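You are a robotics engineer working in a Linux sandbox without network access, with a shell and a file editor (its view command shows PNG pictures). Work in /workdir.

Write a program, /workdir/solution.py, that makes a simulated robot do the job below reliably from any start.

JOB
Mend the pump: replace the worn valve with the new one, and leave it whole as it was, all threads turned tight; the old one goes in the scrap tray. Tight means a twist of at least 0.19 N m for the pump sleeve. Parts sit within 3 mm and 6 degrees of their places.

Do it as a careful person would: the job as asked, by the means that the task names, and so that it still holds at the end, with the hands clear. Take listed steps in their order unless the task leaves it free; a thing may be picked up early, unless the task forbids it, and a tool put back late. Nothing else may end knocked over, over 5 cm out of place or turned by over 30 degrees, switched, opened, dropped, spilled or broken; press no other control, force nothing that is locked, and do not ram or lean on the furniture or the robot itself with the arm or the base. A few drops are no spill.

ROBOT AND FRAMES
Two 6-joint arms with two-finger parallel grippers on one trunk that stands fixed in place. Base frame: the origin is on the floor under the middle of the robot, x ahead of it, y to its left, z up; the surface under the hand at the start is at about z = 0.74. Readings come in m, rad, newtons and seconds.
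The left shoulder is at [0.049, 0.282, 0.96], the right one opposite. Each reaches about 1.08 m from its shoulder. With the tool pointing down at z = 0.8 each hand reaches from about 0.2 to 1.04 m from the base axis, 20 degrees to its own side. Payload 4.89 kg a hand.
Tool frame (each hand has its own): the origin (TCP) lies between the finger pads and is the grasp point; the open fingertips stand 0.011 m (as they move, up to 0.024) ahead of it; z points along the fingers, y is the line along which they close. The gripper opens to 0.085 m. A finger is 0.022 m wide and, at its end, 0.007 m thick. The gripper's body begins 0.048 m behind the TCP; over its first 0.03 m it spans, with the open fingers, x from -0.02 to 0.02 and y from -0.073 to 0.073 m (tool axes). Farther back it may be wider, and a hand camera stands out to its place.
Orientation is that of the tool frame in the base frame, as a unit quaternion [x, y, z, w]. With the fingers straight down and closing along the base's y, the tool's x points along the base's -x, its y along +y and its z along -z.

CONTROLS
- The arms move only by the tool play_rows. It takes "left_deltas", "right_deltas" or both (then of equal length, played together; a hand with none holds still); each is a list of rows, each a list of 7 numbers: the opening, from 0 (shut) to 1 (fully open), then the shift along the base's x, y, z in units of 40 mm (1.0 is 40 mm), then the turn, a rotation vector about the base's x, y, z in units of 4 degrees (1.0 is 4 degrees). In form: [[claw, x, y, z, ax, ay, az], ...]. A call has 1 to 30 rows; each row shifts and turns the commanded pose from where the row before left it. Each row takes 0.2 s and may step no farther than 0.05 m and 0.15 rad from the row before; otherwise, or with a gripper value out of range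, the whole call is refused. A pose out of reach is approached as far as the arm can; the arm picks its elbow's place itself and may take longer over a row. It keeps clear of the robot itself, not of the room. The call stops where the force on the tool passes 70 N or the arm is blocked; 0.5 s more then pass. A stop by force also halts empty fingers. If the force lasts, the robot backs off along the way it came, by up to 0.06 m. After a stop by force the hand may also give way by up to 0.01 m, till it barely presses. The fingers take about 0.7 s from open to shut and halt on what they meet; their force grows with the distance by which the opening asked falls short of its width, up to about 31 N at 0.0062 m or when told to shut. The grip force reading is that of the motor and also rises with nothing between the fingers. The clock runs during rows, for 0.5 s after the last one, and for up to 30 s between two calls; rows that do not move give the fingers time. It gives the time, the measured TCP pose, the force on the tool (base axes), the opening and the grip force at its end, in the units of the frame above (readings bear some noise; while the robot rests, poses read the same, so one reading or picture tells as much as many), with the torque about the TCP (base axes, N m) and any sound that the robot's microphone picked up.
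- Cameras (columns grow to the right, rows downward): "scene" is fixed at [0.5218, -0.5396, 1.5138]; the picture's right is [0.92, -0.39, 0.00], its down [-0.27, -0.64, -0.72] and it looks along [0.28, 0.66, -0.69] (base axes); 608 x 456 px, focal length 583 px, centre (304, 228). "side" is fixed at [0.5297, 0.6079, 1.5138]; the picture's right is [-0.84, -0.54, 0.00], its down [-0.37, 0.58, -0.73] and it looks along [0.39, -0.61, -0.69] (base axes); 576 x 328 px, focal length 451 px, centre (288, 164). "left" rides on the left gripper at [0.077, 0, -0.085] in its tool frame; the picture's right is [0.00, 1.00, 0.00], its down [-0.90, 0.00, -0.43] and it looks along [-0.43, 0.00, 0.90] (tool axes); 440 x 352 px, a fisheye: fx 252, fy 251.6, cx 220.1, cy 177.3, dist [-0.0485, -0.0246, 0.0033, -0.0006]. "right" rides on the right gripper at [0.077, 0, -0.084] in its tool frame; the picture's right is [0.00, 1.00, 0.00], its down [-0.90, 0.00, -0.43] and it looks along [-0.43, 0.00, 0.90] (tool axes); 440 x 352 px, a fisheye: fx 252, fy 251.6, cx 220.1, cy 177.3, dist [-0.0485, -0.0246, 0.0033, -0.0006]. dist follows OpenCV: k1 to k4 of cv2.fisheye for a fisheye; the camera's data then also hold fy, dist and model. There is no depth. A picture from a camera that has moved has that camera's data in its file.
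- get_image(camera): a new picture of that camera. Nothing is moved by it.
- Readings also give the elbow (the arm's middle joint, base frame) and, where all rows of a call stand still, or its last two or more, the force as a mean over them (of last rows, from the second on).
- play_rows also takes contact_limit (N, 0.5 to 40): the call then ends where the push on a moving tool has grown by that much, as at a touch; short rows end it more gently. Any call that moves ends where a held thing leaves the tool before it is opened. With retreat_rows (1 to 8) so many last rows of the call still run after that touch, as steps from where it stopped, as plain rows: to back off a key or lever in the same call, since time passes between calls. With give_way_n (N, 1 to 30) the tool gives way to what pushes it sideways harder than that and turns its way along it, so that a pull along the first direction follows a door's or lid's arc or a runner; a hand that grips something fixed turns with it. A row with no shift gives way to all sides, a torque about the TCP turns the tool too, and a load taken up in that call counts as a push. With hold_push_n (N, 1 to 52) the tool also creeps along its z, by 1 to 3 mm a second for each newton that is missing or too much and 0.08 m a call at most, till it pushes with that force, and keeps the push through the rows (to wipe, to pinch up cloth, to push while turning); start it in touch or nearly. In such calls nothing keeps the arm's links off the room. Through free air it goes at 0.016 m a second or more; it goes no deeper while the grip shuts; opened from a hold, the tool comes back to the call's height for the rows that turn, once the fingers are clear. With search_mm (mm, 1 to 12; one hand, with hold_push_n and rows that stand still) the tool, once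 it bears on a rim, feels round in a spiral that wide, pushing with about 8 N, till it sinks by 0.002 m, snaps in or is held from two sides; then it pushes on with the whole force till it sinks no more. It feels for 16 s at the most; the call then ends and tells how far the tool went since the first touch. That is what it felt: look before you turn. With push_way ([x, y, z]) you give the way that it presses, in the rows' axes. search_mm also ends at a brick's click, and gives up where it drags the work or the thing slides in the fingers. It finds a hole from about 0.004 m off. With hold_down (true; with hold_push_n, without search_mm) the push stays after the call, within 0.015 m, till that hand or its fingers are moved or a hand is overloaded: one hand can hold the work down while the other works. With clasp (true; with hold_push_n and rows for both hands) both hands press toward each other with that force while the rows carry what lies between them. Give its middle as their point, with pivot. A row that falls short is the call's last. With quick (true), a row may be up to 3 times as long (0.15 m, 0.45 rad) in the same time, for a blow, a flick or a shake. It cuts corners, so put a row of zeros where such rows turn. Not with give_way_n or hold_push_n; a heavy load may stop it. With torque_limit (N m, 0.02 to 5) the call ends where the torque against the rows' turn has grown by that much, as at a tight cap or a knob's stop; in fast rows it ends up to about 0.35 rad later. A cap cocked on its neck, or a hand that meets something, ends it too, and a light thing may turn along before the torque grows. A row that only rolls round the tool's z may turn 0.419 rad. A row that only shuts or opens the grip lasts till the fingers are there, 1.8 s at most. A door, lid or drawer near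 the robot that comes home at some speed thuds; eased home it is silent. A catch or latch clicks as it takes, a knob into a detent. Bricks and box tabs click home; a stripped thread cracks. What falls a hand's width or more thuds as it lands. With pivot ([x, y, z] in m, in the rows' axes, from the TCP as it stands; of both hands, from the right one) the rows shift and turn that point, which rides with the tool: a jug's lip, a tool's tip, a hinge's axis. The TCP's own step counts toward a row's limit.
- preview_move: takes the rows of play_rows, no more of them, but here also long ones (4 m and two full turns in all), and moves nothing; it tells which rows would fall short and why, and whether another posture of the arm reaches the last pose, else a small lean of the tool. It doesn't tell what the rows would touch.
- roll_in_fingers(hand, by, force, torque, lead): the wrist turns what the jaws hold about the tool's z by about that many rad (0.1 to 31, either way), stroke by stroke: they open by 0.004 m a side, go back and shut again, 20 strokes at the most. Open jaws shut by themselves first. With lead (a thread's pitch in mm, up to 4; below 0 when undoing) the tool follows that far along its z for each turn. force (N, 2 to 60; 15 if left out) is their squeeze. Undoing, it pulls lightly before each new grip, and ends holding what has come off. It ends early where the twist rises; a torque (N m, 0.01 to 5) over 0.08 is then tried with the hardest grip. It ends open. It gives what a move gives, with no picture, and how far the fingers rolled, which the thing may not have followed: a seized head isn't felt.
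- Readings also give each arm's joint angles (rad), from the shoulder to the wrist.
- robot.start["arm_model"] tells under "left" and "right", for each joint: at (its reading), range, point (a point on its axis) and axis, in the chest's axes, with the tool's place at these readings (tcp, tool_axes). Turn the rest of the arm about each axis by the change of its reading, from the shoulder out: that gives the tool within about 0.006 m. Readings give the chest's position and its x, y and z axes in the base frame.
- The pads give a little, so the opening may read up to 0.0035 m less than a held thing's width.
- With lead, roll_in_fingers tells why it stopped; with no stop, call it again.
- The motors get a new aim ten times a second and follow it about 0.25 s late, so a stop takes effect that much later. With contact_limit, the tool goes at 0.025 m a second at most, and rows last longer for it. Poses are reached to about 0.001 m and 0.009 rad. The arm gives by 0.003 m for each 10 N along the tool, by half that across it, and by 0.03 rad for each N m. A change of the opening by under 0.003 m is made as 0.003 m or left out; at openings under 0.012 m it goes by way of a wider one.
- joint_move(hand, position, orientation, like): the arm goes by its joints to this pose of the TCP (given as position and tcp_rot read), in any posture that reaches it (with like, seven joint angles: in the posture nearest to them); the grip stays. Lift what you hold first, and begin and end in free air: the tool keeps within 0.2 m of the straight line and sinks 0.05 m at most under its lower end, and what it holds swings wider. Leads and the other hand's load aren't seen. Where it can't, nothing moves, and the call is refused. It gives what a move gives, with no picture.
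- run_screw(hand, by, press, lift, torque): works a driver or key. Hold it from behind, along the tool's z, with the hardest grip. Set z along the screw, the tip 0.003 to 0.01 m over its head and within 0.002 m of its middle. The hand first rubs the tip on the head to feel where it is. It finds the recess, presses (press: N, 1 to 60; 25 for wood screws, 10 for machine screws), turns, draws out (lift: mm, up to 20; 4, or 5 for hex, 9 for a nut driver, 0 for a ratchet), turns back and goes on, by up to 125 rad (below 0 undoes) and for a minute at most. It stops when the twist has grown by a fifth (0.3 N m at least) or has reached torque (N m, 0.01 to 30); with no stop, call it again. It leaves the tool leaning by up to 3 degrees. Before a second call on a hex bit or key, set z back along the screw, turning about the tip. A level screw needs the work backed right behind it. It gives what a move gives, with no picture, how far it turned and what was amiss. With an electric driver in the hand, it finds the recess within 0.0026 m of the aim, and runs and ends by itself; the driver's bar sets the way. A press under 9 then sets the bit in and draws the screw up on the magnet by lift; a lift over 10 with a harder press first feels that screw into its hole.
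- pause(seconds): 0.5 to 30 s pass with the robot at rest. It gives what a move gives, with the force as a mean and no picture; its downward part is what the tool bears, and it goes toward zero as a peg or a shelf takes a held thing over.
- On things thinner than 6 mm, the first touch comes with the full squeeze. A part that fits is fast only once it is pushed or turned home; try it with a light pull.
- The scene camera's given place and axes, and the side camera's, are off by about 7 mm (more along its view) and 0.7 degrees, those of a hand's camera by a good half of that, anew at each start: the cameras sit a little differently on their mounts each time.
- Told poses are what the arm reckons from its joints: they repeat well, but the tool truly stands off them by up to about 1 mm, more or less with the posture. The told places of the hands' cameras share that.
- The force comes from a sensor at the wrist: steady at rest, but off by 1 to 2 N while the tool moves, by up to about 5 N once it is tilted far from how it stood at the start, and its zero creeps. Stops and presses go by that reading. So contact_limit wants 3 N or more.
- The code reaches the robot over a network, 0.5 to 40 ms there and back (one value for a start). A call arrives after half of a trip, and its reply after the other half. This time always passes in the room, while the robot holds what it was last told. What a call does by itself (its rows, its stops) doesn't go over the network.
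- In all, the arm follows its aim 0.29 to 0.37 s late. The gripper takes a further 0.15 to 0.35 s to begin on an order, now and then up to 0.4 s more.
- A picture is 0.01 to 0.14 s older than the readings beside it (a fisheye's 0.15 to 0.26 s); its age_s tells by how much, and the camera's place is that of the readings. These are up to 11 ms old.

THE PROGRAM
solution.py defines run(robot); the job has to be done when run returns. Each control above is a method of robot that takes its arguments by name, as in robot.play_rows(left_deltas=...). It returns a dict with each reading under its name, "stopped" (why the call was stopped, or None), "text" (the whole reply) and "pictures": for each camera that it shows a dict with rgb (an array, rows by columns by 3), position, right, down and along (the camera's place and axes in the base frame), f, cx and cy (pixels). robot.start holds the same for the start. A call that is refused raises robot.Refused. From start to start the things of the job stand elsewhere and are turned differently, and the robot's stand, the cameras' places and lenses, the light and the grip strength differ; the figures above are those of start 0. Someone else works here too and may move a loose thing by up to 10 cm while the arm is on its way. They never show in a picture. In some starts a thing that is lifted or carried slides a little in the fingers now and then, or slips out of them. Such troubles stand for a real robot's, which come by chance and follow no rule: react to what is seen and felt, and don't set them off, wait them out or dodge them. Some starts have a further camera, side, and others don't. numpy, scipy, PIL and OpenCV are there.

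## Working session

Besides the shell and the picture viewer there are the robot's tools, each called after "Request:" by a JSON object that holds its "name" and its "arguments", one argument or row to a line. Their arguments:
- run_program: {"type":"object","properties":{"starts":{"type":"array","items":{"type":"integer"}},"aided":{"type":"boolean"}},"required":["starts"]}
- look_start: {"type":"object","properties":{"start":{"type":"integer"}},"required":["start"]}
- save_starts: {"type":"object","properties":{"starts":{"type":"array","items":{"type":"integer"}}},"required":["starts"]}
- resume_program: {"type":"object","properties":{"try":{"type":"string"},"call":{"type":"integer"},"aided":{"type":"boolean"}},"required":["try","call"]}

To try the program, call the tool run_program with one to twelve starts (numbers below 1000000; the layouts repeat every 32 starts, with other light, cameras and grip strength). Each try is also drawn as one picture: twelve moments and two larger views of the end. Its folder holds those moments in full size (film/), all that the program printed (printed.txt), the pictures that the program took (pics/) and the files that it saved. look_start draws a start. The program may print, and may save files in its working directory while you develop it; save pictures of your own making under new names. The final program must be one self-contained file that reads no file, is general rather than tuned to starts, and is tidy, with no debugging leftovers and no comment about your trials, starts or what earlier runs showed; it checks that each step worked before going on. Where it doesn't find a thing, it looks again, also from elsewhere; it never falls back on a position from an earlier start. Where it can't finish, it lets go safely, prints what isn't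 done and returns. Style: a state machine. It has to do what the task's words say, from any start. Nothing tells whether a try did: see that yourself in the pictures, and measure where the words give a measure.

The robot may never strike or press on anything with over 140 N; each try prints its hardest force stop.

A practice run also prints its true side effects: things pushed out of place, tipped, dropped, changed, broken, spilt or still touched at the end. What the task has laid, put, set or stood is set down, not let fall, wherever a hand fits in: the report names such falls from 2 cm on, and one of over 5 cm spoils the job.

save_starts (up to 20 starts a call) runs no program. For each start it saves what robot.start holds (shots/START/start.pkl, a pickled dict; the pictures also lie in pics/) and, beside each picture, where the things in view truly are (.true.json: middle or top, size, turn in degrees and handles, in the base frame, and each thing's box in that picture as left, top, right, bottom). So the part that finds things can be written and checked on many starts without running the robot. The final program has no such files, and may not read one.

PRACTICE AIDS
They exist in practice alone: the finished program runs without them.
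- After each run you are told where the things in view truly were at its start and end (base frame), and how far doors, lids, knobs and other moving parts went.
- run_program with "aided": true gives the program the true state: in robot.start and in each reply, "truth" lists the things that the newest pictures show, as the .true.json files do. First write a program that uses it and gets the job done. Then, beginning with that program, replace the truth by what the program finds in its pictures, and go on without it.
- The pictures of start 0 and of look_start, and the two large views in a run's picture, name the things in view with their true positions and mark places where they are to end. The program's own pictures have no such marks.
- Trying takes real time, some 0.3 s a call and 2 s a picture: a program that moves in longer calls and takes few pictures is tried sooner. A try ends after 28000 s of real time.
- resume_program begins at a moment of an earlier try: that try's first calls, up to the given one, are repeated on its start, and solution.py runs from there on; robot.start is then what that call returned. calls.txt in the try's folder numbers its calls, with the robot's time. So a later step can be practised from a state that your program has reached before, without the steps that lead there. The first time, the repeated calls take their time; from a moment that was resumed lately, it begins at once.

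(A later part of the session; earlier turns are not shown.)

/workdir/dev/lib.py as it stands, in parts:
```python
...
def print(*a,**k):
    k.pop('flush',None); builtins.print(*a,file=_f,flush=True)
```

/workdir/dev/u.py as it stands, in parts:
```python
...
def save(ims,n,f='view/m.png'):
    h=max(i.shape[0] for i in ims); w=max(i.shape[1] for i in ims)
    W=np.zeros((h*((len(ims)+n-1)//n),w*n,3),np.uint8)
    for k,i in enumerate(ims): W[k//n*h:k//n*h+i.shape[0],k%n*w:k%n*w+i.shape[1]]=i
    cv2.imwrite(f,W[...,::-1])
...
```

Request:
{"name": "run_program", "arguments": {
  "starts": [2028,2029,2030,2031,2032,2033,2034,2035,2036,2037],
  "aided": false
}}

```text
start 2028: the program ran to its end; ended at 547 s after 288 calls; force stops 0; side effects: none; picture: runs/050_start2028/film.png
truly, at the start (base frame, m): new valve middle [0.925, 0.027, 0.757], turned 136.0 degrees; pump plunger middle [0.74, 0.2, 0.875], turned -90.0 degrees; pump sleeve middle [0.74, 0.2, 0.842], turned -90.0 degrees; scrap tray top [0.712, -0.048, 0.744], turned 91.0 degrees; scrap tray middle [0.712, -0.048, 0.751], turned 91.0 degrees
truly, at the end (base frame, m): new valve middle [0.739, 0.2, 0.828], turned 165.0 degrees; pump plunger middle [0.739, 0.2, 0.875], turned -90.0 degrees; pump sleeve middle [0.74, 0.2, 0.842], turned -91.0 degrees; worn valve middle [0.713, -0.044, 0.761], turned -91.0 degrees; scrap tray top [0.712, -0.048, 0.744], turned 91.0 degrees
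The pump is mended: the new valve is in, the sleeve is tight and the worn valve lies in the tray.

start 2029: the program ran to its end; ended at 527 s after 291 calls; force stops 0; side effects: none; picture: runs/050_start2029/film.png
truly, at the start (base frame, m): new valve middle [0.95, 0.077, 0.757], turned -101.0 degrees; pump plunger middle [0.79, 0.1, 0.875], turned -90.0 degrees; pump sleeve middle [0.79, 0.1, 0.842], turned -90.0 degrees; scrap tray top [0.787, -0.213, 0.744], turned 128.0 degrees
truly, at the end (base frame, m): new valve middle [0.79, 0.099, 0.828], turned -41.0 degrees; pump plunger middle [0.79, 0.099, 0.875], turned -90.0 degrees; pump sleeve middle [0.79, 0.1, 0.842], turned -82.0 degrees; worn valve middle [0.781, -0.206, 0.761], turned -90.0 degrees; scrap tray top [0.787, -0.213, 0.744], turned 128.0 degrees
The pump is mended: the new valve is in, the sleeve is tight and the worn valve lies in the tray.

start 2030: the program ran to its end; ended at 514 s after 272 calls; force stops 0; side effects: none; picture: runs/050_start2030/film.png
truly, at the start (base frame, m): new valve middle [0.88, 0.119, 0.757], turned -31.0 degrees; pump plunger middle [0.79, 0.2, 0.875], turned -90.0 degrees; pump sleeve middle [0.79, 0.2, 0.842], turned -90.0 degrees; scrap tray top [0.829, -0.072, 0.744], turned -102.0 degrees; scrap tray middle [0.829, -0.072, 0.751], turned -102.0 degrees
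truly, at the end (base frame, m): new valve middle [0.789, 0.2, 0.828], turned -46.0 degrees; pump plunger middle [0.789, 0.2, 0.875], turned -90.0 degrees; pump sleeve middle [0.79, 0.2, 0.842], turned -92.0 degrees; worn valve middle [0.83, -0.075, 0.761], turned -90.0 degrees; scrap tray top [0.829, -0.072, 0.744], turned -102.0 degrees
The pump is mended: the new valve is in, the sleeve is tight and the worn valve lies in the tray.

start 2031: the program ran to its end; ended at 551 s after 292 calls; force stops 0; side effects: none; picture: runs/050_start2031/film.png
truly, at the start (base frame, m): new valve middle [0.952, -0.03, 0.757], turned -161.0 degrees; pump plunger middle [0.84, 0.15, 0.875], turned -90.0 degrees; pump sleeve middle [0.84, 0.15, 0.842], turned -90.0 degrees; scrap tray top [0.867, -0.15, 0.744], turned -118.0 degrees
truly, at the end (base frame, m): new valve middle [0.84, 0.151, 0.828], turned -116.0 degrees; pump plunger middle [0.839, 0.15, 0.875], turned -90.0 degrees; pump sleeve middle [0.84, 0.15, 0.842], turned -92.0 degrees; worn valve middle [0.868, -0.15, 0.761], turned -120.0 degrees; scrap tray top [0.867, -0.15, 0.744], turned -118.0 degrees
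The pump is mended: the new valve is in, the sleeve is tight and the worn valve lies in the tray.

start 2032: the program ran to its end; ended at 488 s after 272 calls; force stops 0; side effects: none; picture: runs/050_start2032/film.png
truly, at the start (base frame, m): new valve middle [0.777, -0.001, 0.757], turned -99.0 degrees; pump plunger middle [0.69, 0.1, 0.875], turned -90.0 degrees; pump sleeve middle [0.69, 0.1, 0.842], turned -90.0 degrees; scrap tray top [0.655, -0.089, 0.744], turned -107.0 degrees; scrap tray middle [0.655, -0.089, 0.751], turned -107.0 degrees
truly, at the end (base frame, m): new valve middle [0.69, 0.1, 0.828], turned -100.0 degrees; pump plunger middle [0.69, 0.1, 0.875], turned -91.0 degrees; pump sleeve middle [0.69, 0.1, 0.842], turned -90.0 degrees; worn valve middle [0.654, -0.094, 0.761], turned -90.0 degrees; scrap tray top [0.655, -0.089, 0.744], turned -107.0 degrees
The pump is mended: the new valve is in, the sleeve is tight and the worn valve lies in the tray.

start 2033: the program ran to its end; ended at 502 s after 270 calls; force stops 0; side effects: none; picture: runs/050_start2033/film.png
truly, at the start (base frame, m): new valve middle [0.882, 0.115, 0.757], turned -113.0 degrees; pump plunger middle [0.79, 0.1, 0.875], turned -90.0 degrees; pump sleeve middle [0.79, 0.1, 0.842], turned -90.0 degrees; scrap tray top [0.907, -0.119, 0.744], turned 132.0 degrees
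truly, at the end (base frame, m): new valve middle [0.79, 0.099, 0.828], turned -112.0 degrees; pump plunger middle [0.79, 0.099, 0.875], turned -90.0 degrees; pump sleeve middle [0.79, 0.1, 0.842], turned -91.0 degrees; worn valve middle [0.909, -0.124, 0.761], turned -105.0 degrees; scrap tray top [0.907, -0.119, 0.744], turned 132.0 degrees
The pump is mended: the new valve is in, the sleeve is tight and the worn valve lies in the tray.

start 2034: the program ran to its end; ended at 558 s after 280 calls; force stops 0; side effects: none; picture: runs/050_start2034/film.png
truly, at the start (base frame, m): new valve middle [0.739, -0.224, 0.757], turned 111.0 degrees; pump plunger middle [0.81, -0.3, 0.875], turned 90.0 degrees; pump sleeve middle [0.81, -0.3, 0.842], turned 90.0 degrees; scrap tray top [0.846, -0.124, 0.744], turned 102.0 degrees; pump leaflet middle [0.583, -0.326, 0.873], turned 92.0 degrees
truly, at the end (base frame, m): new valve middle [0.81, -0.299, 0.828], turned 97.0 degrees; pump plunger middle [0.81, -0.299, 0.875], turned 90.0 degrees; pump sleeve middle [0.81, -0.3, 0.842], turned 89.0 degrees; worn valve middle [0.85, -0.119, 0.761], turned 60.0 degrees; scrap tray top [0.847, -0.124, 0.744], turned 102.0 degrees; pump leaflet middle [0.583, -0.326, 0.873], turned 92.0 degrees
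The pump is mended: the new valve is in, the sleeve is tight and the worn valve lies in the tray.

start 2035: the program ran to its end; ended at 551 s after 310 calls; force stops 0; side effects: none; picture: runs/050_start2035/film.png
truly, at the start (base frame, m): new valve middle [0.973, -0.003, 0.757], turned -115.0 degrees; pump plunger middle [0.79, 0.1, 0.875], turned -90.0 degrees; pump sleeve middle [0.79, 0.1, 0.842], turned -90.0 degrees; scrap tray top [0.771, -0.166, 0.744], turned -28.0 degrees; scrap tray middle [0.771, -0.166, 0.751], turned -28.0 degrees
truly, at the end (base frame, m): new valve middle [0.79, 0.1, 0.828], turned -97.0 degrees; pump plunger middle [0.79, 0.1, 0.875], turned -117.0 degrees; pump sleeve middle [0.79, 0.1, 0.842], turned -91.0 degrees; worn valve middle [0.773, -0.172, 0.761], turned -91.0 degrees; scrap tray top [0.771, -0.166, 0.744], turned -28.0 degrees
The pump is mended: the new valve is in, the sleeve is tight and the worn valve lies in the tray.

start 2036: the program ran to its end; ended at 550 s after 297 calls; force stops 0; side effects: none; picture: runs/050_start2036/film.png
truly, at the start (base frame, m): new valve middle [0.912, 0.046, 0.757], turned 67.0 degrees; pump plunger middle [0.84, 0.2, 0.875], turned -90.0 degrees; pump sleeve middle [0.84, 0.2, 0.842], turned -90.0 degrees; scrap tray top [0.813, 0.035, 0.744], turned 102.0 degrees
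truly, at the end (base frame, m): pump plunger middle [0.839, 0.2, 0.875], turned -104.0 degrees; pump sleeve middle [0.84, 0.2, 0.842], turned -92.0 degrees; worn valve middle [0.81, 0.034, 0.761], turned -90.0 degrees; scrap tray top [0.813, 0.035, 0.744], turned 102.0 degrees
The pump is mended: the new valve is in, the sleeve is tight and the worn valve lies in the tray.

start 2037: the program ran to its end; ended at 519 s after 272 calls; force stops 0; side effects: none; picture: runs/050_start2037/film.png
truly, at the start (base frame, m): new valve middle [0.896, -0.187, 0.757], turned -27.0 degrees; pump plunger middle [0.79, 0.05, 0.875], turned -90.0 degrees; pump sleeve middle [0.79, 0.05, 0.842], turned -90.0 degrees; scrap tray top [0.658, -0.05, 0.744], turned -154.0 degrees; scrap tray middle [0.658, -0.05, 0.751], turned -154.0 degrees
truly, at the end (base frame, m): new valve middle [0.79, 0.05, 0.828], turned -87.0 degrees; pump plunger middle [0.79, 0.051, 0.875], turned -90.0 degrees; pump sleeve middle [0.79, 0.05, 0.842], turned -92.0 degrees; worn valve middle [0.653, -0.052, 0.761], turned -90.0 degrees; scrap tray top [0.658, -0.05, 0.744], turned -154.0 degrees
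The pump is mended: the new valve is in, the sleeve is tight and the worn valve lies in the tray.
```

Request:
{"name": "run_program", "arguments": {
  "starts": [2038,2039,2040,2041,2042,2043,2044,2045,2046,2047],
  "aided": false
}}

```text
start 2038: the program ran to its end; ended at 567 s after 289 calls; force stops 0; side effects: none; picture: runs/051_start2038/film.png
truly, at the start (base frame, m): new valve middle [0.855, -0.123, 0.757], turned -22.0 degrees; pump plunger middle [0.79, 0.05, 0.875], turned -90.0 degrees; pump sleeve middle [0.79, 0.05, 0.842], turned -90.0 degrees; scrap tray top [0.699, -0.12, 0.744], turned 159.0 degrees
truly, at the end (base frame, m): new valve middle [0.79, 0.05, 0.828], turned -98.0 degrees; pump plunger middle [0.79, 0.05, 0.875], turned -90.0 degrees; pump sleeve middle [0.79, 0.05, 0.842], turned -91.0 degrees; worn valve middle [0.698, -0.121, 0.761], turned -90.0 degrees; scrap tray top [0.699, -0.12, 0.744], turned 159.0 degrees
The pump is mended: the new valve is in, the sleeve is tight and the worn valve lies in the tray.

start 2039: the program ran to its end; ended at 516 s after 267 calls; force stops 0; side effects: none; picture: runs/051_start2039/film.png
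truly, at the start (base frame, m): new valve middle [0.831, 0.114, 0.757], turned 79.0 degrees; pump plunger middle [0.69, 0.1, 0.875], turned -90.0 degrees; pump sleeve middle [0.69, 0.1, 0.842], turned -90.0 degrees; scrap tray top [0.876, -0.133, 0.744], turned 81.0 degrees
truly, at the end (base frame, m): new valve middle [0.689, 0.1, 0.828], turned 79.0 degrees; pump plunger middle [0.69, 0.099, 0.875], turned -90.0 degrees; pump sleeve middle [0.69, 0.1, 0.842], turned -91.0 degrees; worn valve middle [0.873, -0.133, 0.761], turned -105.0 degrees; scrap tray top [0.877, -0.133, 0.744], turned 81.0 degrees
The pump is mended: the new valve is in, the sleeve is tight and the worn valve lies in the tray.

start 2040: the program ran to its end; ended at 513 s after 264 calls; force stops 0; side effects: none; picture: runs/051_start2040/film.png
truly, at the start (base frame, m): new valve middle [0.628, 0.105, 0.757], turned 100.0 degrees; pump plunger middle [0.74, 0.15, 0.875], turned -90.0 degrees; pump sleeve middle [0.74, 0.15, 0.842], turned -90.0 degrees; scrap tray top [0.861, -0.188, 0.744], turned -70.0 degrees
truly, at the end (base frame, m): new valve middle [0.74, 0.149, 0.828], turned 101.0 degrees; pump plunger middle [0.739, 0.149, 0.875], turned -91.0 degrees; pump sleeve middle [0.74, 0.15, 0.842], turned -91.0 degrees; worn valve middle [0.858, -0.193, 0.761], turned -105.0 degrees; scrap tray top [0.861, -0.188, 0.744], turned -70.0 degrees
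The pump is mended: the new valve is in, the sleeve is tight and the worn valve lies in the tray.

start 2041: the program ran to its end; ended at 491 s after 270 calls; force stops 0; side effects: none; picture: runs/051_start2041/film.png
truly, at the start (base frame, m): new valve middle [0.903, 0.144, 0.757], turned -30.0 degrees; pump plunger middle [0.79, 0.15, 0.875], turned -90.0 degrees; pump sleeve middle [0.79, 0.15, 0.842], turned -90.0 degrees; scrap tray top [0.818, -0.041, 0.744], turned 3.0 degrees
truly, at the end (base frame, m): new valve middle [0.79, 0.149, 0.828], turned -30.0 degrees; pump plunger middle [0.79, 0.149, 0.875], turned -90.0 degrees; pump sleeve middle [0.79, 0.15, 0.842], turned -91.0 degrees; worn valve middle [0.816, -0.045, 0.761], turned -90.0 degrees; scrap tray top [0.818, -0.041, 0.744], turned 3.0 degrees
The pump is mended: the new valve is in, the sleeve is tight and the worn valve lies in the tray.

start 2042: the program ran to its end; ended at 504 s after 267 calls; force stops 0; side effects: none; picture: runs/051_start2042/film.png
truly, at the start (base frame, m): new valve middle [0.906, 0.241, 0.757], turned 108.0 degrees; pump plunger middle [0.79, 0.2, 0.875], turned -90.0 degrees; pump sleeve middle [0.79, 0.2, 0.842], turned -90.0 degrees; scrap tray top [0.859, -0.05, 0.744], turned 42.0 degrees
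truly, at the end (base frame, m): new valve middle [0.79, 0.201, 0.828], turned 108.0 degrees; pump plunger middle [0.79, 0.2, 0.875], turned -90.0 degrees; pump sleeve middle [0.79, 0.2, 0.842], turned -91.0 degrees; worn valve middle [0.861, -0.051, 0.761], turned -90.0 degrees; scrap tray top [0.859, -0.05, 0.744], turned 42.0 degrees
The pump is mended: the new valve is in, the sleeve is tight and the worn valve lies in the tray.

start 2043: the program ran to its end; ended at 503 s after 266 calls; force stops 0; side effects: none; picture: runs/051_start2043/film.png
truly, at the start (base frame, m): new valve middle [0.79, 0.129, 0.757], turned -29.0 degrees; pump plunger middle [0.79, 0.25, 0.875], turned -90.0 degrees; pump sleeve middle [0.79, 0.25, 0.842], turned -90.0 degrees; scrap tray top [0.776, 0.003, 0.744], turned 141.0 degrees; scrap tray middle [0.776, 0.003, 0.751], turned 141.0 degrees
truly, at the end (base frame, m): new valve middle [0.79, 0.249, 0.828], turned -44.0 degrees; pump plunger middle [0.79, 0.249, 0.875], turned -89.0 degrees; pump sleeve middle [0.79, 0.25, 0.842], turned -91.0 degrees; worn valve middle [0.772, -0.004, 0.761], turned -90.0 degrees; scrap tray top [0.776, 0.003, 0.744], turned 141.0 degrees
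The pump is mended: the new valve is in, the sleeve is tight and the worn valve lies in the tray.

start 2044: the program ran to its end; ended at 524 s after 266 calls; force stops 0; side effects: none; picture: runs/051_start2044/film.png
truly, at the start (base frame, m): new valve middle [0.801, 0.088, 0.757], turned -49.0 degrees; pump plunger middle [0.89, 0.2, 0.875], turned -90.0 degrees; pump sleeve middle [0.89, 0.2, 0.842], turned -90.0 degrees; scrap tray top [0.889, -0.024, 0.744], turned 172.0 degrees
truly, at the end (base frame, m): new valve middle [0.89, 0.201, 0.828], turned -49.0 degrees; pump plunger middle [0.89, 0.201, 0.875], turned -91.0 degrees; pump sleeve middle [0.89, 0.2, 0.842], turned -91.0 degrees; worn valve middle [0.888, -0.026, 0.761], turned -74.0 degrees; scrap tray top [0.889, -0.024, 0.744], turned 172.0 degrees
The pump is mended: the new valve is in, the sleeve is tight and the worn valve lies in the tray.

start 2045: the program ran to its end; ended at 530 s after 267 calls; force stops 0; side effects: none; picture: runs/051_start2045/film.png
truly, at the start (base frame, m): new valve middle [0.806, 0.113, 0.757], turned -13.0 degrees; pump plunger middle [0.89, 0.2, 0.875], turned -90.0 degrees; pump sleeve middle [0.89, 0.2, 0.842], turned -90.0 degrees; scrap tray top [0.852, -0.058, 0.744], turned -62.0 degrees
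truly, at the end (base frame, m): new valve middle [0.89, 0.201, 0.828], turned -13.0 degrees; pump plunger middle [0.89, 0.201, 0.875], turned -90.0 degrees; pump sleeve middle [0.89, 0.2, 0.842], turned -92.0 degrees; worn valve middle [0.853, -0.059, 0.761], turned -91.0 degrees; scrap tray top [0.852, -0.058, 0.744], turned -62.0 degrees
The pump is mended: the new valve is in, the sleeve is tight and the worn valve lies in the tray.

start 2046: the program ran to its end; ended at 498 s after 266 calls; force stops 0; side effects: none; picture: runs/051_start2046/film.png
truly, at the start (base frame, m): new valve middle [0.714, 0.284, 0.757], turned 141.0 degrees; pump plunger middle [0.79, 0.2, 0.875], turned -90.0 degrees; pump sleeve middle [0.79, 0.2, 0.842], turned -90.0 degrees; scrap tray top [0.904, -0.007, 0.744], turned -90.0 degrees
truly, at the end (base frame, m): new valve middle [0.79, 0.2, 0.828], turned 140.0 degrees; pump plunger middle [0.79, 0.2, 0.875], turned -90.0 degrees; pump sleeve middle [0.79, 0.2, 0.842], turned -91.0 degrees; worn valve middle [0.903, -0.01, 0.761], turned -105.0 degrees; scrap tray top [0.904, -0.007, 0.744], turned -90.0 degrees
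The pump is mended: the new valve is in, the sleeve is tight and the worn valve lies in the tray.

start 2047: the program ran to its end; ended at 553 s after 293 calls; force stops 0; side effects: none; picture: runs/051_start2047/film.png
truly, at the start (base frame, m): new valve middle [0.794, -0.186, 0.757], turned -31.0 degrees; pump plunger middle [0.84, 0.1, 0.875], turned -90.0 degrees; pump sleeve middle [0.84, 0.1, 0.842], turned -90.0 degrees; scrap tray top [0.81, -0.06, 0.744], turned -14.0 degrees
truly, at the end (base frame, m): new valve middle [0.84, 0.099, 0.828], turned -13.0 degrees; pump plunger middle [0.84, 0.099, 0.875], turned -90.0 degrees; pump sleeve middle [0.84, 0.1, 0.842], turned -92.0 degrees; worn valve middle [0.809, -0.063, 0.761], turned -90.0 degrees; scrap tray top [0.81, -0.06, 0.744], turned -14.0 degrees
The pump is mended: the new valve is in, the sleeve is tight and the worn valve lies in the tray.
```

```bash
cd /workdir && md5sum solution.py runs/051_start2047/solution.py; ls runs/049_start2016/pics | head -8; ls runs/049_start2016/film; mkdir -p view/final && cat > dev/sheet.py <<'EOF'
import sys,glob,os
from PIL import Image,ImageDraw
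for d in sys.argv[1:]:
    fs=sorted(glob.glob(d+'/pics/*.png'))
    W,H=176,141;n=9
    im=Image.new('RGB',(W*n,H*((len(fs)+n-1)//n)))
    dr=ImageDraw.Draw(im)
    for i,f in enumerate(fs):
        im.paste(Image.open(f).convert('RGB').resize((W,H),Image.LANCZOS),(W*(i%n),H*(i//n)))
        dr.text((W*(i%n)+2,H*(i//n)+2),os.path.basename(f)[:-4],fill=(255,255,0))
    im.save('view/final/'+os.path.basename(d)+'.png')
EOF
python3 dev/sheet.py runs/049_* runs/050_* runs/051_*
python3 - <<'EOF'
import glob
for d in sorted(glob.glob('/workdir/runs/049_*')+glob.glob('/workdir/runs/05[01]_*')):
    L=[l.split() for l in open(d+'/calls.txt') if l.strip()]
    s='';n=0
    for l in L:
        if l[3]=='play_rows': n+=1
        else:
            s+=f"{n}{'i' if l[3]=='get_image' else 'R'} ";n=0
    print(d[-4:],len(L),s+str(n))
EOF
```

```text
14b216f20c42d6da690978031233a00f  solution.py
14b216f20c42d6da690978031233a00f  runs/051_start2047/solution.py
000_left.json
000_left.png
000_right.json
000_right.png
000_scene.json
000_scene.png
000_side.json
000_side.png
00_0s.png
01_14s.png
02_43s.png
03_130s.png
04_153s.png
05_182s.png
06_224s.png
07_263s.png
08_310s.png
09_366s.png
10_452s.png
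11_568s.png
2016 310 5i 1i 0i 2i 2i 2i 2i 2i 2i 2i 2i 2i 3R 12i 2i 15i 4i 15i 2i 15i 2i 8i 8i 4i 2i 14i 2i 2i 21i 2i 21i 2i 20i 2i 10i 2i 2i 2i 2i 20i 2i 11R 13i 1
2017 269 5i 1i 0i 2i 2i 2i 2i 2i 2i 2i 2i 2i 2i 3R 12i 2i 15i 4i 15i 2i 15i 2i 8i 8i 4i 2i 21i 2i 21i 2i 20i 2i 20i 2i 11R 13i 1
2018 273 5i 1i 0i 2i 2i 2i 2i 2i 2i 4i 4i 4i 3R 12i 2i 15i 4i 15i 2i 15i 2i 8i 8i 4i 2i 21i 2i 21i 2i 20i 2i 20i 2i 11R 14i 1
2019 268 5i 1i 0i 2i 2i 2i 2i 2i 2i 2i 2i 2i 2i 3R 12i 2i 15i 4i 15i 2i 15i 2i 8i 8i 2i 2i 21i 2i 21i 2i 20i 2i 20i 2i 11R 14i 1
2020 270 5i 1i 0i 2i 2i 2i 2i 2i 2i 2i 2i 4i 3R 12i 2i 15i 4i 15i 2i 15i 2i 8i 8i 4i 2i 21i 2i 21i 2i 20i 2i 20i 2i 11R 15i 1
2021 266 5i 1i 0i 2i 2i 2i 2i 2i 2i 2i 2i 4i 3R 12i 2i 15i 4i 15i 2i 15i 2i 8i 8i 2i 2i 21i 2i 21i 2i 20i 2i 20i 2i 11R 13i 1
2022 266 5i 1i 0i 2i 2i 2i 2i 2i 2i 2i 2i 4i 3R 12i 2i 15i 4i 15i 2i 15i 2i 8i 8i 2i 2i 21i 2i 21i 2i 20i 2i 20i 2i 11R 13i 1
2023 288 5i 1i 0i 2i 2i 2i 2i 2i 2i 2i 4i 4i 3R 12i 2i 15i 4i 15i 2i 15i 2i 8i 8i 2i 2i 6i 2i 2i 2i 2i 21i 2i 21i 2i 20i 2i 20i 2i 11R 14i 1
2024 268 5i 1i 0i 2i 2i 2i 2i 2i 2i 2i 2i 2i 3R 12i 2i 15i 4i 15i 2i 15i 2i 8i 8i 4i 2i 21i 2i 21i 2i 20i 2i 20i 2i 11R 15i 1
2025 268 5i 1i 0i 2i 2i 2i 2i 2i 2i 2i 2i 2i 2i 3R 12i 2i 15i 4i 15i 2i 15i 2i 8i 8i 2i 2i 21i 2i 21i 2i 20i 2i 20i 2i 11R 14i 1
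2026 267 5i 1i 0i 2i 2i 2i 2i 2i 2i 2i 2i 4i 3R 12i 2i 15i 4i 15i 2i 15i 2i 8i 8i 2i 2i 21i 2i 21i 2i 20i 2i 20i 2i 11R 14i 1
2027 290 5i 1i 0i 2i 2i 2i 2i 2i 2i 2i 2i 2i 2i 3R 12i 2i 15i 4i 15i 2i 15i 2i 8i 8i 4i 2i 21i 2i 6i 2i 2i 2i 2i 23i 2i 20i 2i 20i 2i 11R 13i 1
2028 288 5i 1i 0i 2i 2i 2i 2i 2i 2i 2i 2i 2i 4i 3R 12i 2i 15i 4i 15i 2i 15i 2i 8i 8i 2i 2i 12i 2i 2i 21i 2i 21i 2i 20i 2i 20i 2i 11R 13i 1
2029 291 5i 1i 0i 2i 2i 2i 2i 2i 2i 2i 2i 2i 3R 12i 2i 15i 4i 13i 2i 2i 2i 15i 2i 8i 8i 2i 2i 14i 2i 2i 21i 2i 21i 2i 20i 2i 20i 2i 11R 15i 1
2030 272 5i 1i 0i 2i 2i 2i 2i 2i 2i 2i 2i 2i 4i 3R 12i 2i 15i 4i 15i 2i 15i 2i 8i 8i 4i 2i 21i 2i 21i 2i 20i 2i 20i 2i 11R 14i 1
2031 292 5i 1i 0i 2i 2i 2i 2i 2i 2i 2i 2i 4i 4i 3R 12i 2i 15i 4i 15i 2i 15i 2i 8i 8i 2i 2i 14i 2i 2i 21i 2i 21i 2i 20i 2i 20i 2i 11R 13i 1
2032 272 5i 1i 0i 2i 2i 2i 2i 2i 2i 2i 2i 2i 4i 3R 12i 2i 15i 4i 15i 2i 15i 2i 8i 8i 4i 2i 21i 2i 21i 2i 20i 2i 20i 2i 11R 14i 1
2033 270 5i 1i 0i 2i 2i 2i 2i 2i 2i 2i 4i 2i 2i 3R 12i 2i 15i 4i 15i 2i 15i 2i 8i 8i 2i 2i 21i 2i 21i 2i 20i 2i 20i 2i 11R 14i 1
2034 280 5i 1i 0i 2i 2i 2i 2i 2i 2i 2i 2i 2i 3R 12i 4i 15i 4i 15i 4i 15i 4i 6i 8i 4i 2i 23i 2i 23i 2i 20i 2i 22i 2i 11R 15i 3
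2035 310 5i 1i 0i 2i 2i 2i 2i 2i 2i 4i 2i 4i 3R 12i 2i 13i 2i 2i 2i 15i 2i 15i 2i 8i 8i 2i 2i 6i 2i 2i 2i 2i 14i 2i 2i 21i 2i 21i 2i 20i 2i 20i 2i 11R 13i 1
2036 297 5i 1i 0i 2i 2i 2i 2i 2i 2i 2i 2i 2i 4i 3R 12i 2i 15i 4i 15i 2i 15i 2i 8i 8i 4i 2i 21i 2i 21i 2i 20i 2i 11i 2i 2i 2i 2i 20i 2i 11R 15i 1
2037 272 5i 1i 0i 2i 2i 2i 2i 2i 2i 2i 2i 4i 4i 3R 12i 2i 15i 4i 15i 2i 15i 2i 8i 8i 2i 2i 21i 2i 21i 2i 20i 2i 20i 2i 11R 14i 1
2038 289 5i 1i 0i 2i 2i 2i 2i 2i 2i 2i 4i 4i 3R 12i 2i 15i 4i 15i 2i 15i 2i 8i 8i 2i 2i 14i 2i 2i 21i 2i 21i 2i 20i 2i 20i 2i 11R 13i 1
2039 267 5i 1i 0i 2i 2i 2i 2i 2i 2i 2i 2i 2i 2i 3R 12i 2i 15i 4i 15i 2i 15i 2i 8i 8i 2i 2i 21i 2i 21i 2i 20i 2i 20i 2i 11R 13i 1
2040 264 5i 1i 0i 2i 2i 2i 2i 2i 2i 2i 2i 2i 3R 12i 2i 15i 4i 15i 2i 15i 2i 8i 8i 2i 2i 21i 2i 21i 2i 20i 2i 20i 2i 11R 13i 1
2041 270 5i 1i 0i 2i 2i 2i 2i 2i 2i 2i 2i 2i 2i 3R 12i 2i 15i 4i 15i 2i 15i 2i 8i 8i 4i 2i 21i 2i 21i 2i 20i 2i 20i 2i 11R 14i 1
2042 267 5i 1i 0i 2i 2i 2i 2i 2i 2i 2i 2i 2i 2i 3R 12i 2i 15i 4i 15i 2i 15i 2i 8i 8i 2i 2i 21i 2i 21i 2i 20i 2i 20i 2i 11R 13i 1
2043 266 5i 1i 0i 2i 2i 2i 2i 2i 2i 2i 2i 4i 3R 12i 2i 15i 4i 15i 2i 15i 2i 8i 8i 2i 2i 21i 2i 21i 2i 20i 2i 20i 2i 11R 13i 1
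2044 266 5i 1i 0i 2i 2i 2i 2i 2i 2i 2i 2i 4i 3R 12i 2i 15i 4i 15i 2i 15i 2i 8i 8i 2i 2i 21i 2i 21i 2i 20i 2i 20i 2i 11R 13i 1
2045 267 5i 1i 0i 2i 2i 2i 2i 2i 2i 2i 2i 2i 3R 12i 2i 15i 4i 15i 2i 15i 2i 8i 8i 2i 2i 21i 2i 21i 2i 20i 2i 20i 2i 11R 16i 1
2046 266 5i 1i 0i 2i 2i 2i 2i 2i 2i 2i 2i 2i 3R 12i 2i 15i 4i 15i 2i 15i 2i 8i 8i 4i 2i 21i 2i 21i 2i 20i 2i 20i 2i 11R 13i 1
2047 293 5i 1i 0i 2i 2i 2i 2i 2i 2i 2i 4i 4i 3R 12i 2i 15i 4i 15i 2i 15i 2i 8i 8i 2i 2i 14i 2i 2i 23i 2i 21i 2i 20i 2i 20i 2i 11R 15i 1
```

```bash
cd /workdir && cat > dev/sheet2.py <<'EOF'
import glob,os
from PIL import Image,ImageDraw
def extras(d):
    L=[l.split() for l in open(d+'/calls.txt') if l.strip()]
    return L
rows=[]
sel={'049_start2016':None,'049_start2023':None,'049_start2027':None,'050_start2029':None,'050_start2035':None,'050_start2036':None,'051_start2038':None,'051_start2047':None}
for k in sel:
    fs=sorted(glob.glob('runs/'+k+'/pics/*.png'))
    print(k,[os.path.basename(f)[:-4] for f in fs][4:])
EOF
python3 dev/sheet2.py | cut -c1-900
```

```text
049_start2016 ['007_left', '009_right', '010_scene', '014_left', '017_left', '021_left', '025_left', '028_left', '032_left', '035_left', '039_left', '042_left', '063_left', '067_left', '085_left', '091_left', '109_left', '112_left', '130_left', '134_left', '144_left', '154_left', '159_left', '162_left', '179_left', '182_left', '185_left', '209_left', '212_left', '236_left', '239_left', '262_left', '265_left', '277_left', '280_left', '283_left', '286_left', '290_left', '312_left', '315_left', '343_left']
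049_start2023 ['007_left', '009_right', '010_scene', '013_left', '017_left', '021_left', '024_left', '028_left', '032_left', '035_left', '042_left', '048_left', '069_left', '073_left', '091_left', '097_left', '115_left', '118_left', '136_left', '139_left', '149_left', '159_left', '162_left', '166_left', '173_left', '176_left', '180_left', '183_left', '186_left', '210_left', '213_left', '237_left', '240_left', '263_left', '266_left', '288_left', '291_left', '320_left']
049_start2027 ['007_left', '009_right', '010_scene', '013_left', '017_left', '021_left', '024_left', '028_left', '032_left', '036_left', '039_left', '043_left', '046_left', '067_left', '071_left', '089_left', '095_left', '113_left', '116_left', '134_left', '137_left', '147_left', '157_left', '163_left', '166_left', '190_left', '193_left', '201_left', '204_left', '207_left', '210_left', '214_left', '240_left', '243_left', '265_left', '268_left', '291_left', '294_left', '322_left']
050_start2029 ['007_left', '009_right', '010_scene', '014_left', '017_left', '021_left', '025_left', '028_left', '032_left', '035_left', '039_left', '042_left', '063_left', '067_left', '085_left', '091_left', '107_left', '110_left', '113_left', '117_left', '135_left', '138_left', '148_left', '157_left', '161_left', '164_left', '180_left', '184_left', '187_left', '211_left', '214_left', '238_left', '241_left', '263_left', '267_left', '289_left', '292_left', '322_left']
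050_start2035 ['007_left', '009_right', '010_scene', '014_left', '017_left', '021_left', '025_left', '028_left', '032_left', '038_left', '041_left', '047_left', '068_left', '072_left', '088_left', '091_left', '094_left', '098_left', '116_left', '119_left', '137_left', '140_left', '151_left', '160_left', '164_left', '167_left', '174_left', '178_left', '181_left', '184_left', '187_left', '204_left', '207_left', '210_left', '234_left', '237_left', '261_left', '264_left', '286_left', '290_left', '312_left', '315_left', '343_left']
050_start2036 ['007_left', '009_right', '010_scene', '013_left', '017_left', '021_left', '024_left', '028_left', '032_left', '036_left', '039_left', '043_left', '049_left', '070_left', '074_left', '092_left', '098_left', '116_left', '119_left', '137_left', '140_left', '150_left', '160_left', '165_left', '169_left', '193_left', '196_left', '220_left', '223_left', '246_left', '249_left', '262_left', '265_left', '268_left', '271_left', '274_left', '297_left', '300_left', '330_left']
051_start2038 ['007_left', '009_right', '010_scene', '014_left', '017_left', '021_left', '025_left', '028_left', '032_left', '036_left', '042_left', '048_left', '069_left', '073_left', '091_left', '097_left', '115_left', '118_left', '136_left', '139_left', '149_left', '159_left', '162_left', '166_left', '182_left', '185_left', '189_left', '212_left', '216_left', '239_left', '243_left', '265_left', '268_left', '291_left', '294_left', '322_left']
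051_start2047 ['007_left', '009_right', '010_scene', '014_left', '017_left', '021_left', '025_left', '028_left', '032_left', '036_left', '042_left', '048_left', '069_left', '072_left', '091_left', '096_left', '114_left', '118_left', '136_left', '139_left', '149_left', '158_left', '162_left', '165_left', '181_left', '184_left', '188_left', '214_left', '217_left', '241_left', '244_left', '266_left', '270_left', '292_left', '295_left', '325_left']
```

View /workdir/view/final/049_start2016.png

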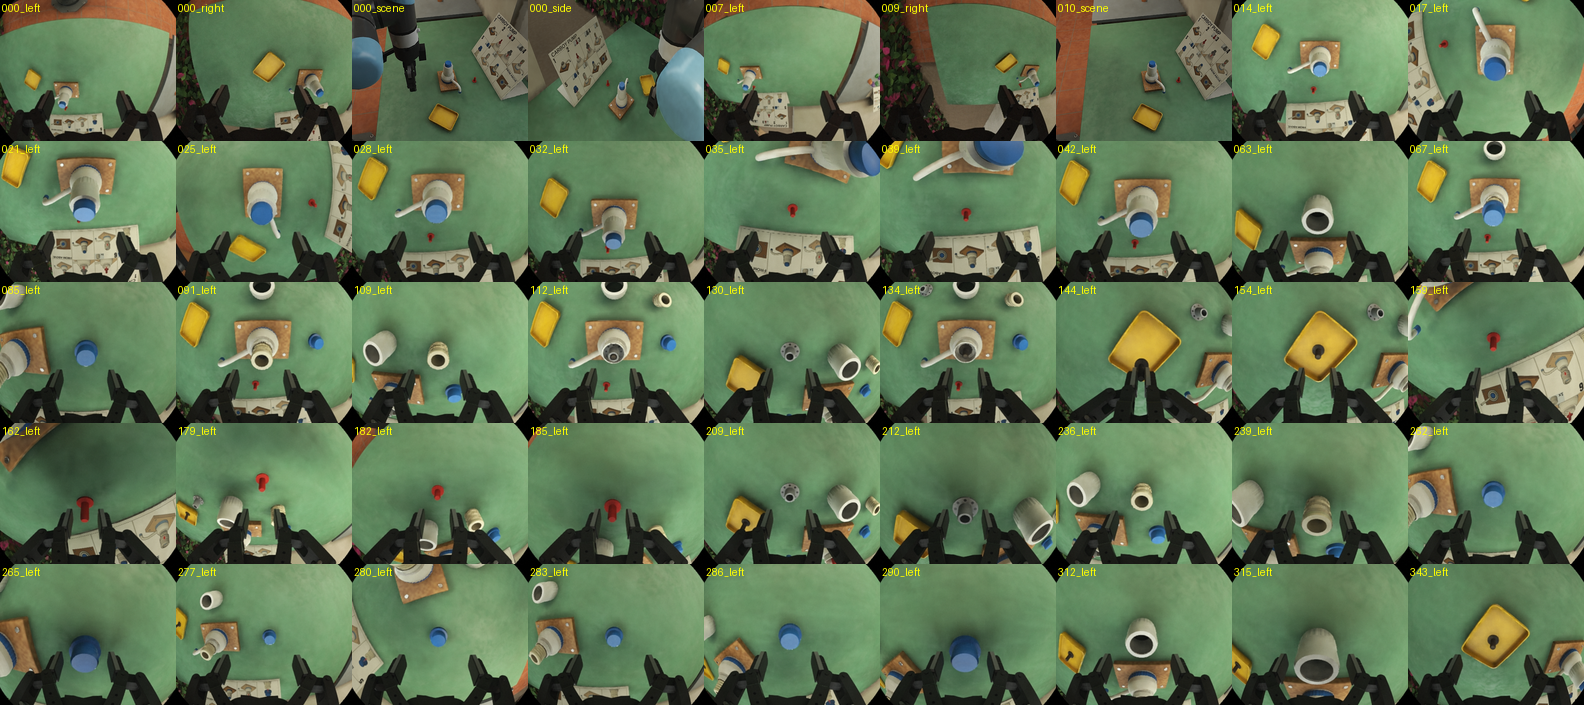

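View /workdir/view/final/050_start2036.png

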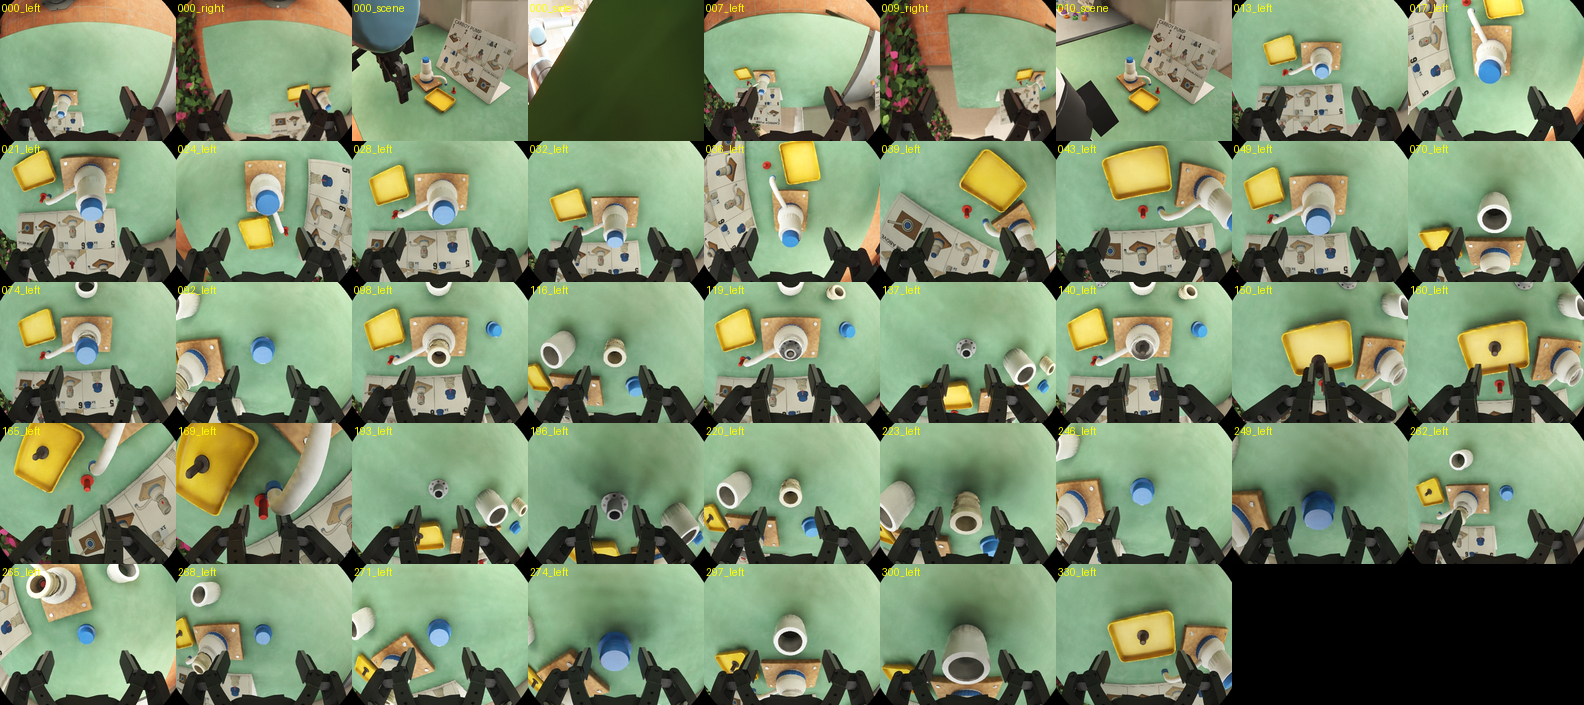

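```bash
cd /workdir && cat > dev/sheet3.py <<'EOF'
import glob,os
from PIL import Image,ImageDraw
sel={'049_start2023':(162,187),'049_start2027':(190,215),'050_start2029':(85,118),'050_start2035a':(68,99),'050_start2035b':(164,188),'050_start2028':(155,195),'050_start2031':(160,195),'051_start2038':(159,190),'051_start2047':(158,189)}
W,H=200,160
im=Image.new('RGB',(W*7,H*len(sel)));dr=ImageDraw.Draw(im)
for r,(k,(a,b)) in enumerate(sel.items()):
    fs=[f for f in sorted(glob.glob('runs/'+k[:13]+'/pics/*.png')) if a<=int(os.path.basename(f)[:3])<=b][:7]
    for i,f in enumerate(fs):
        im.paste(Image.open(f).convert('RGB').resize((W,H),Image.LANCZOS),(W*i,H*r))
        dr.text((W*i+2,H*r+2),k[9:]+' '+os.path.basename(f)[:-4],fill=(255,255,0))
im.save('view/final/extras.png')
sel=['049_start2022','050_start2036','050_start2034']+['051_start%d'%k for k in range(2038,2047)]+['051_start2047']
W,H=304,228
im=Image.new('RGB',(W*5,H*3));dr=ImageDraw.Draw(im)
for i,k in enumerate(sel):
    f=sorted(glob.glob('runs/'+k+'/film/*.png'))[-1]
    im.paste(Image.open(f).convert('RGB').resize((W,H),Image.LANCZOS),(W*(i%5),H*(i//5)))
    dr.text((W*(i%5)+2,H*(i//5)+2),k[9:],fill=(255,255,0))
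im.save('view/final/ends.png')
EOF
python3 dev/sheet3.py
```

```text
(no output)
```

View /workdir/view/final/extras.png

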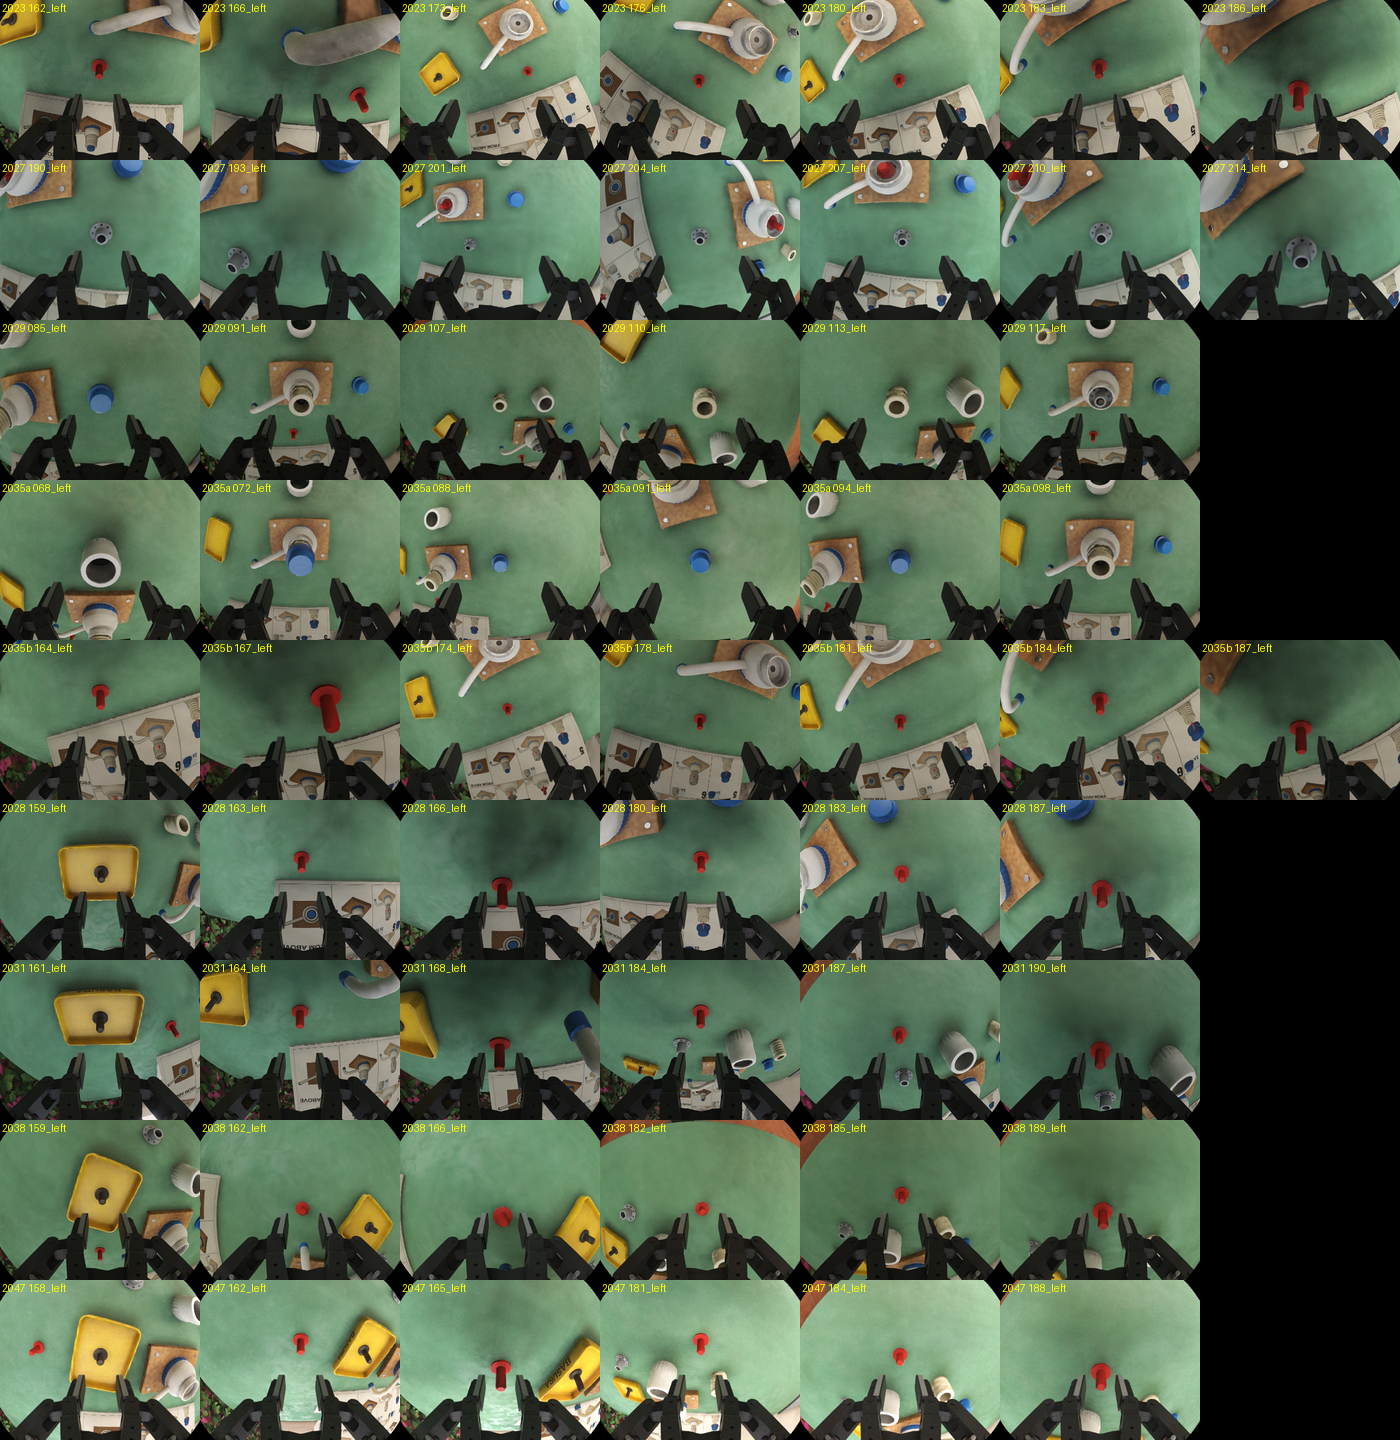

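View /workdir/view/final/ends.png

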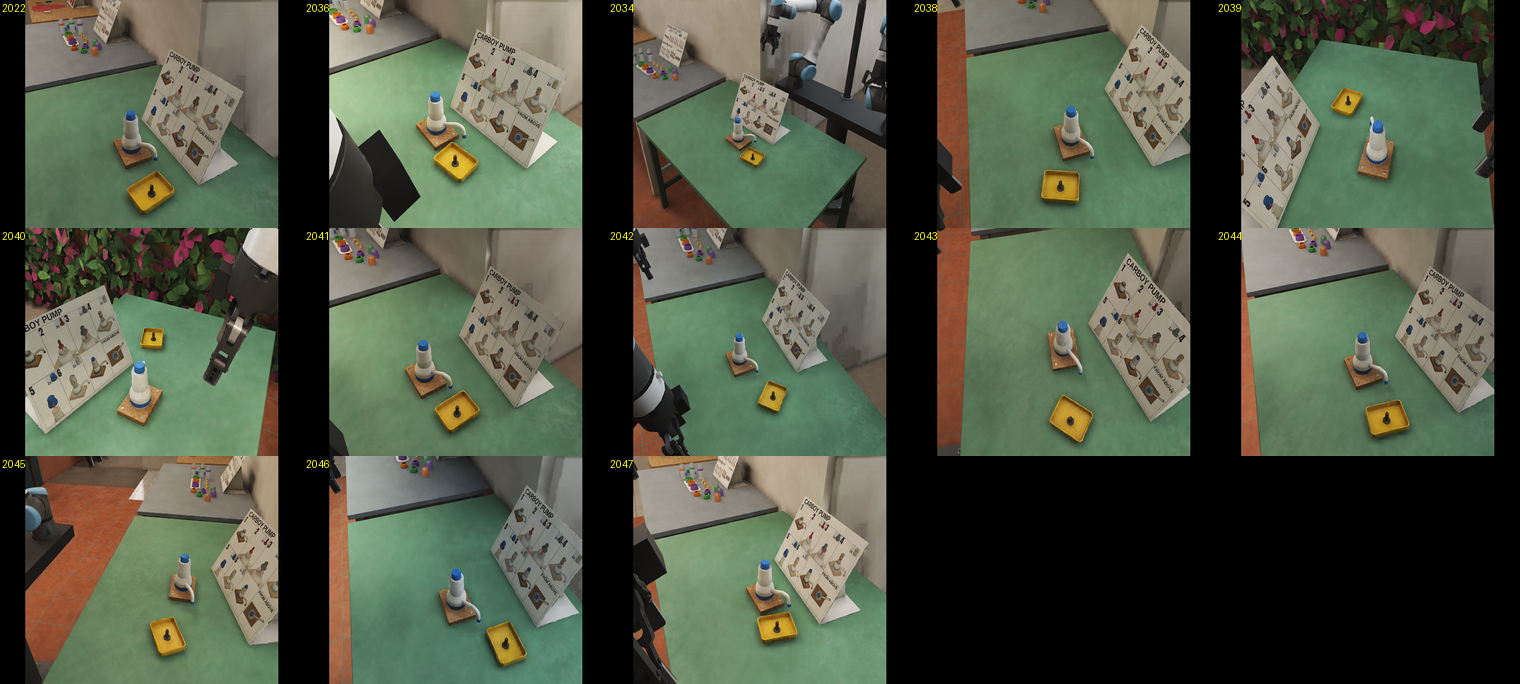

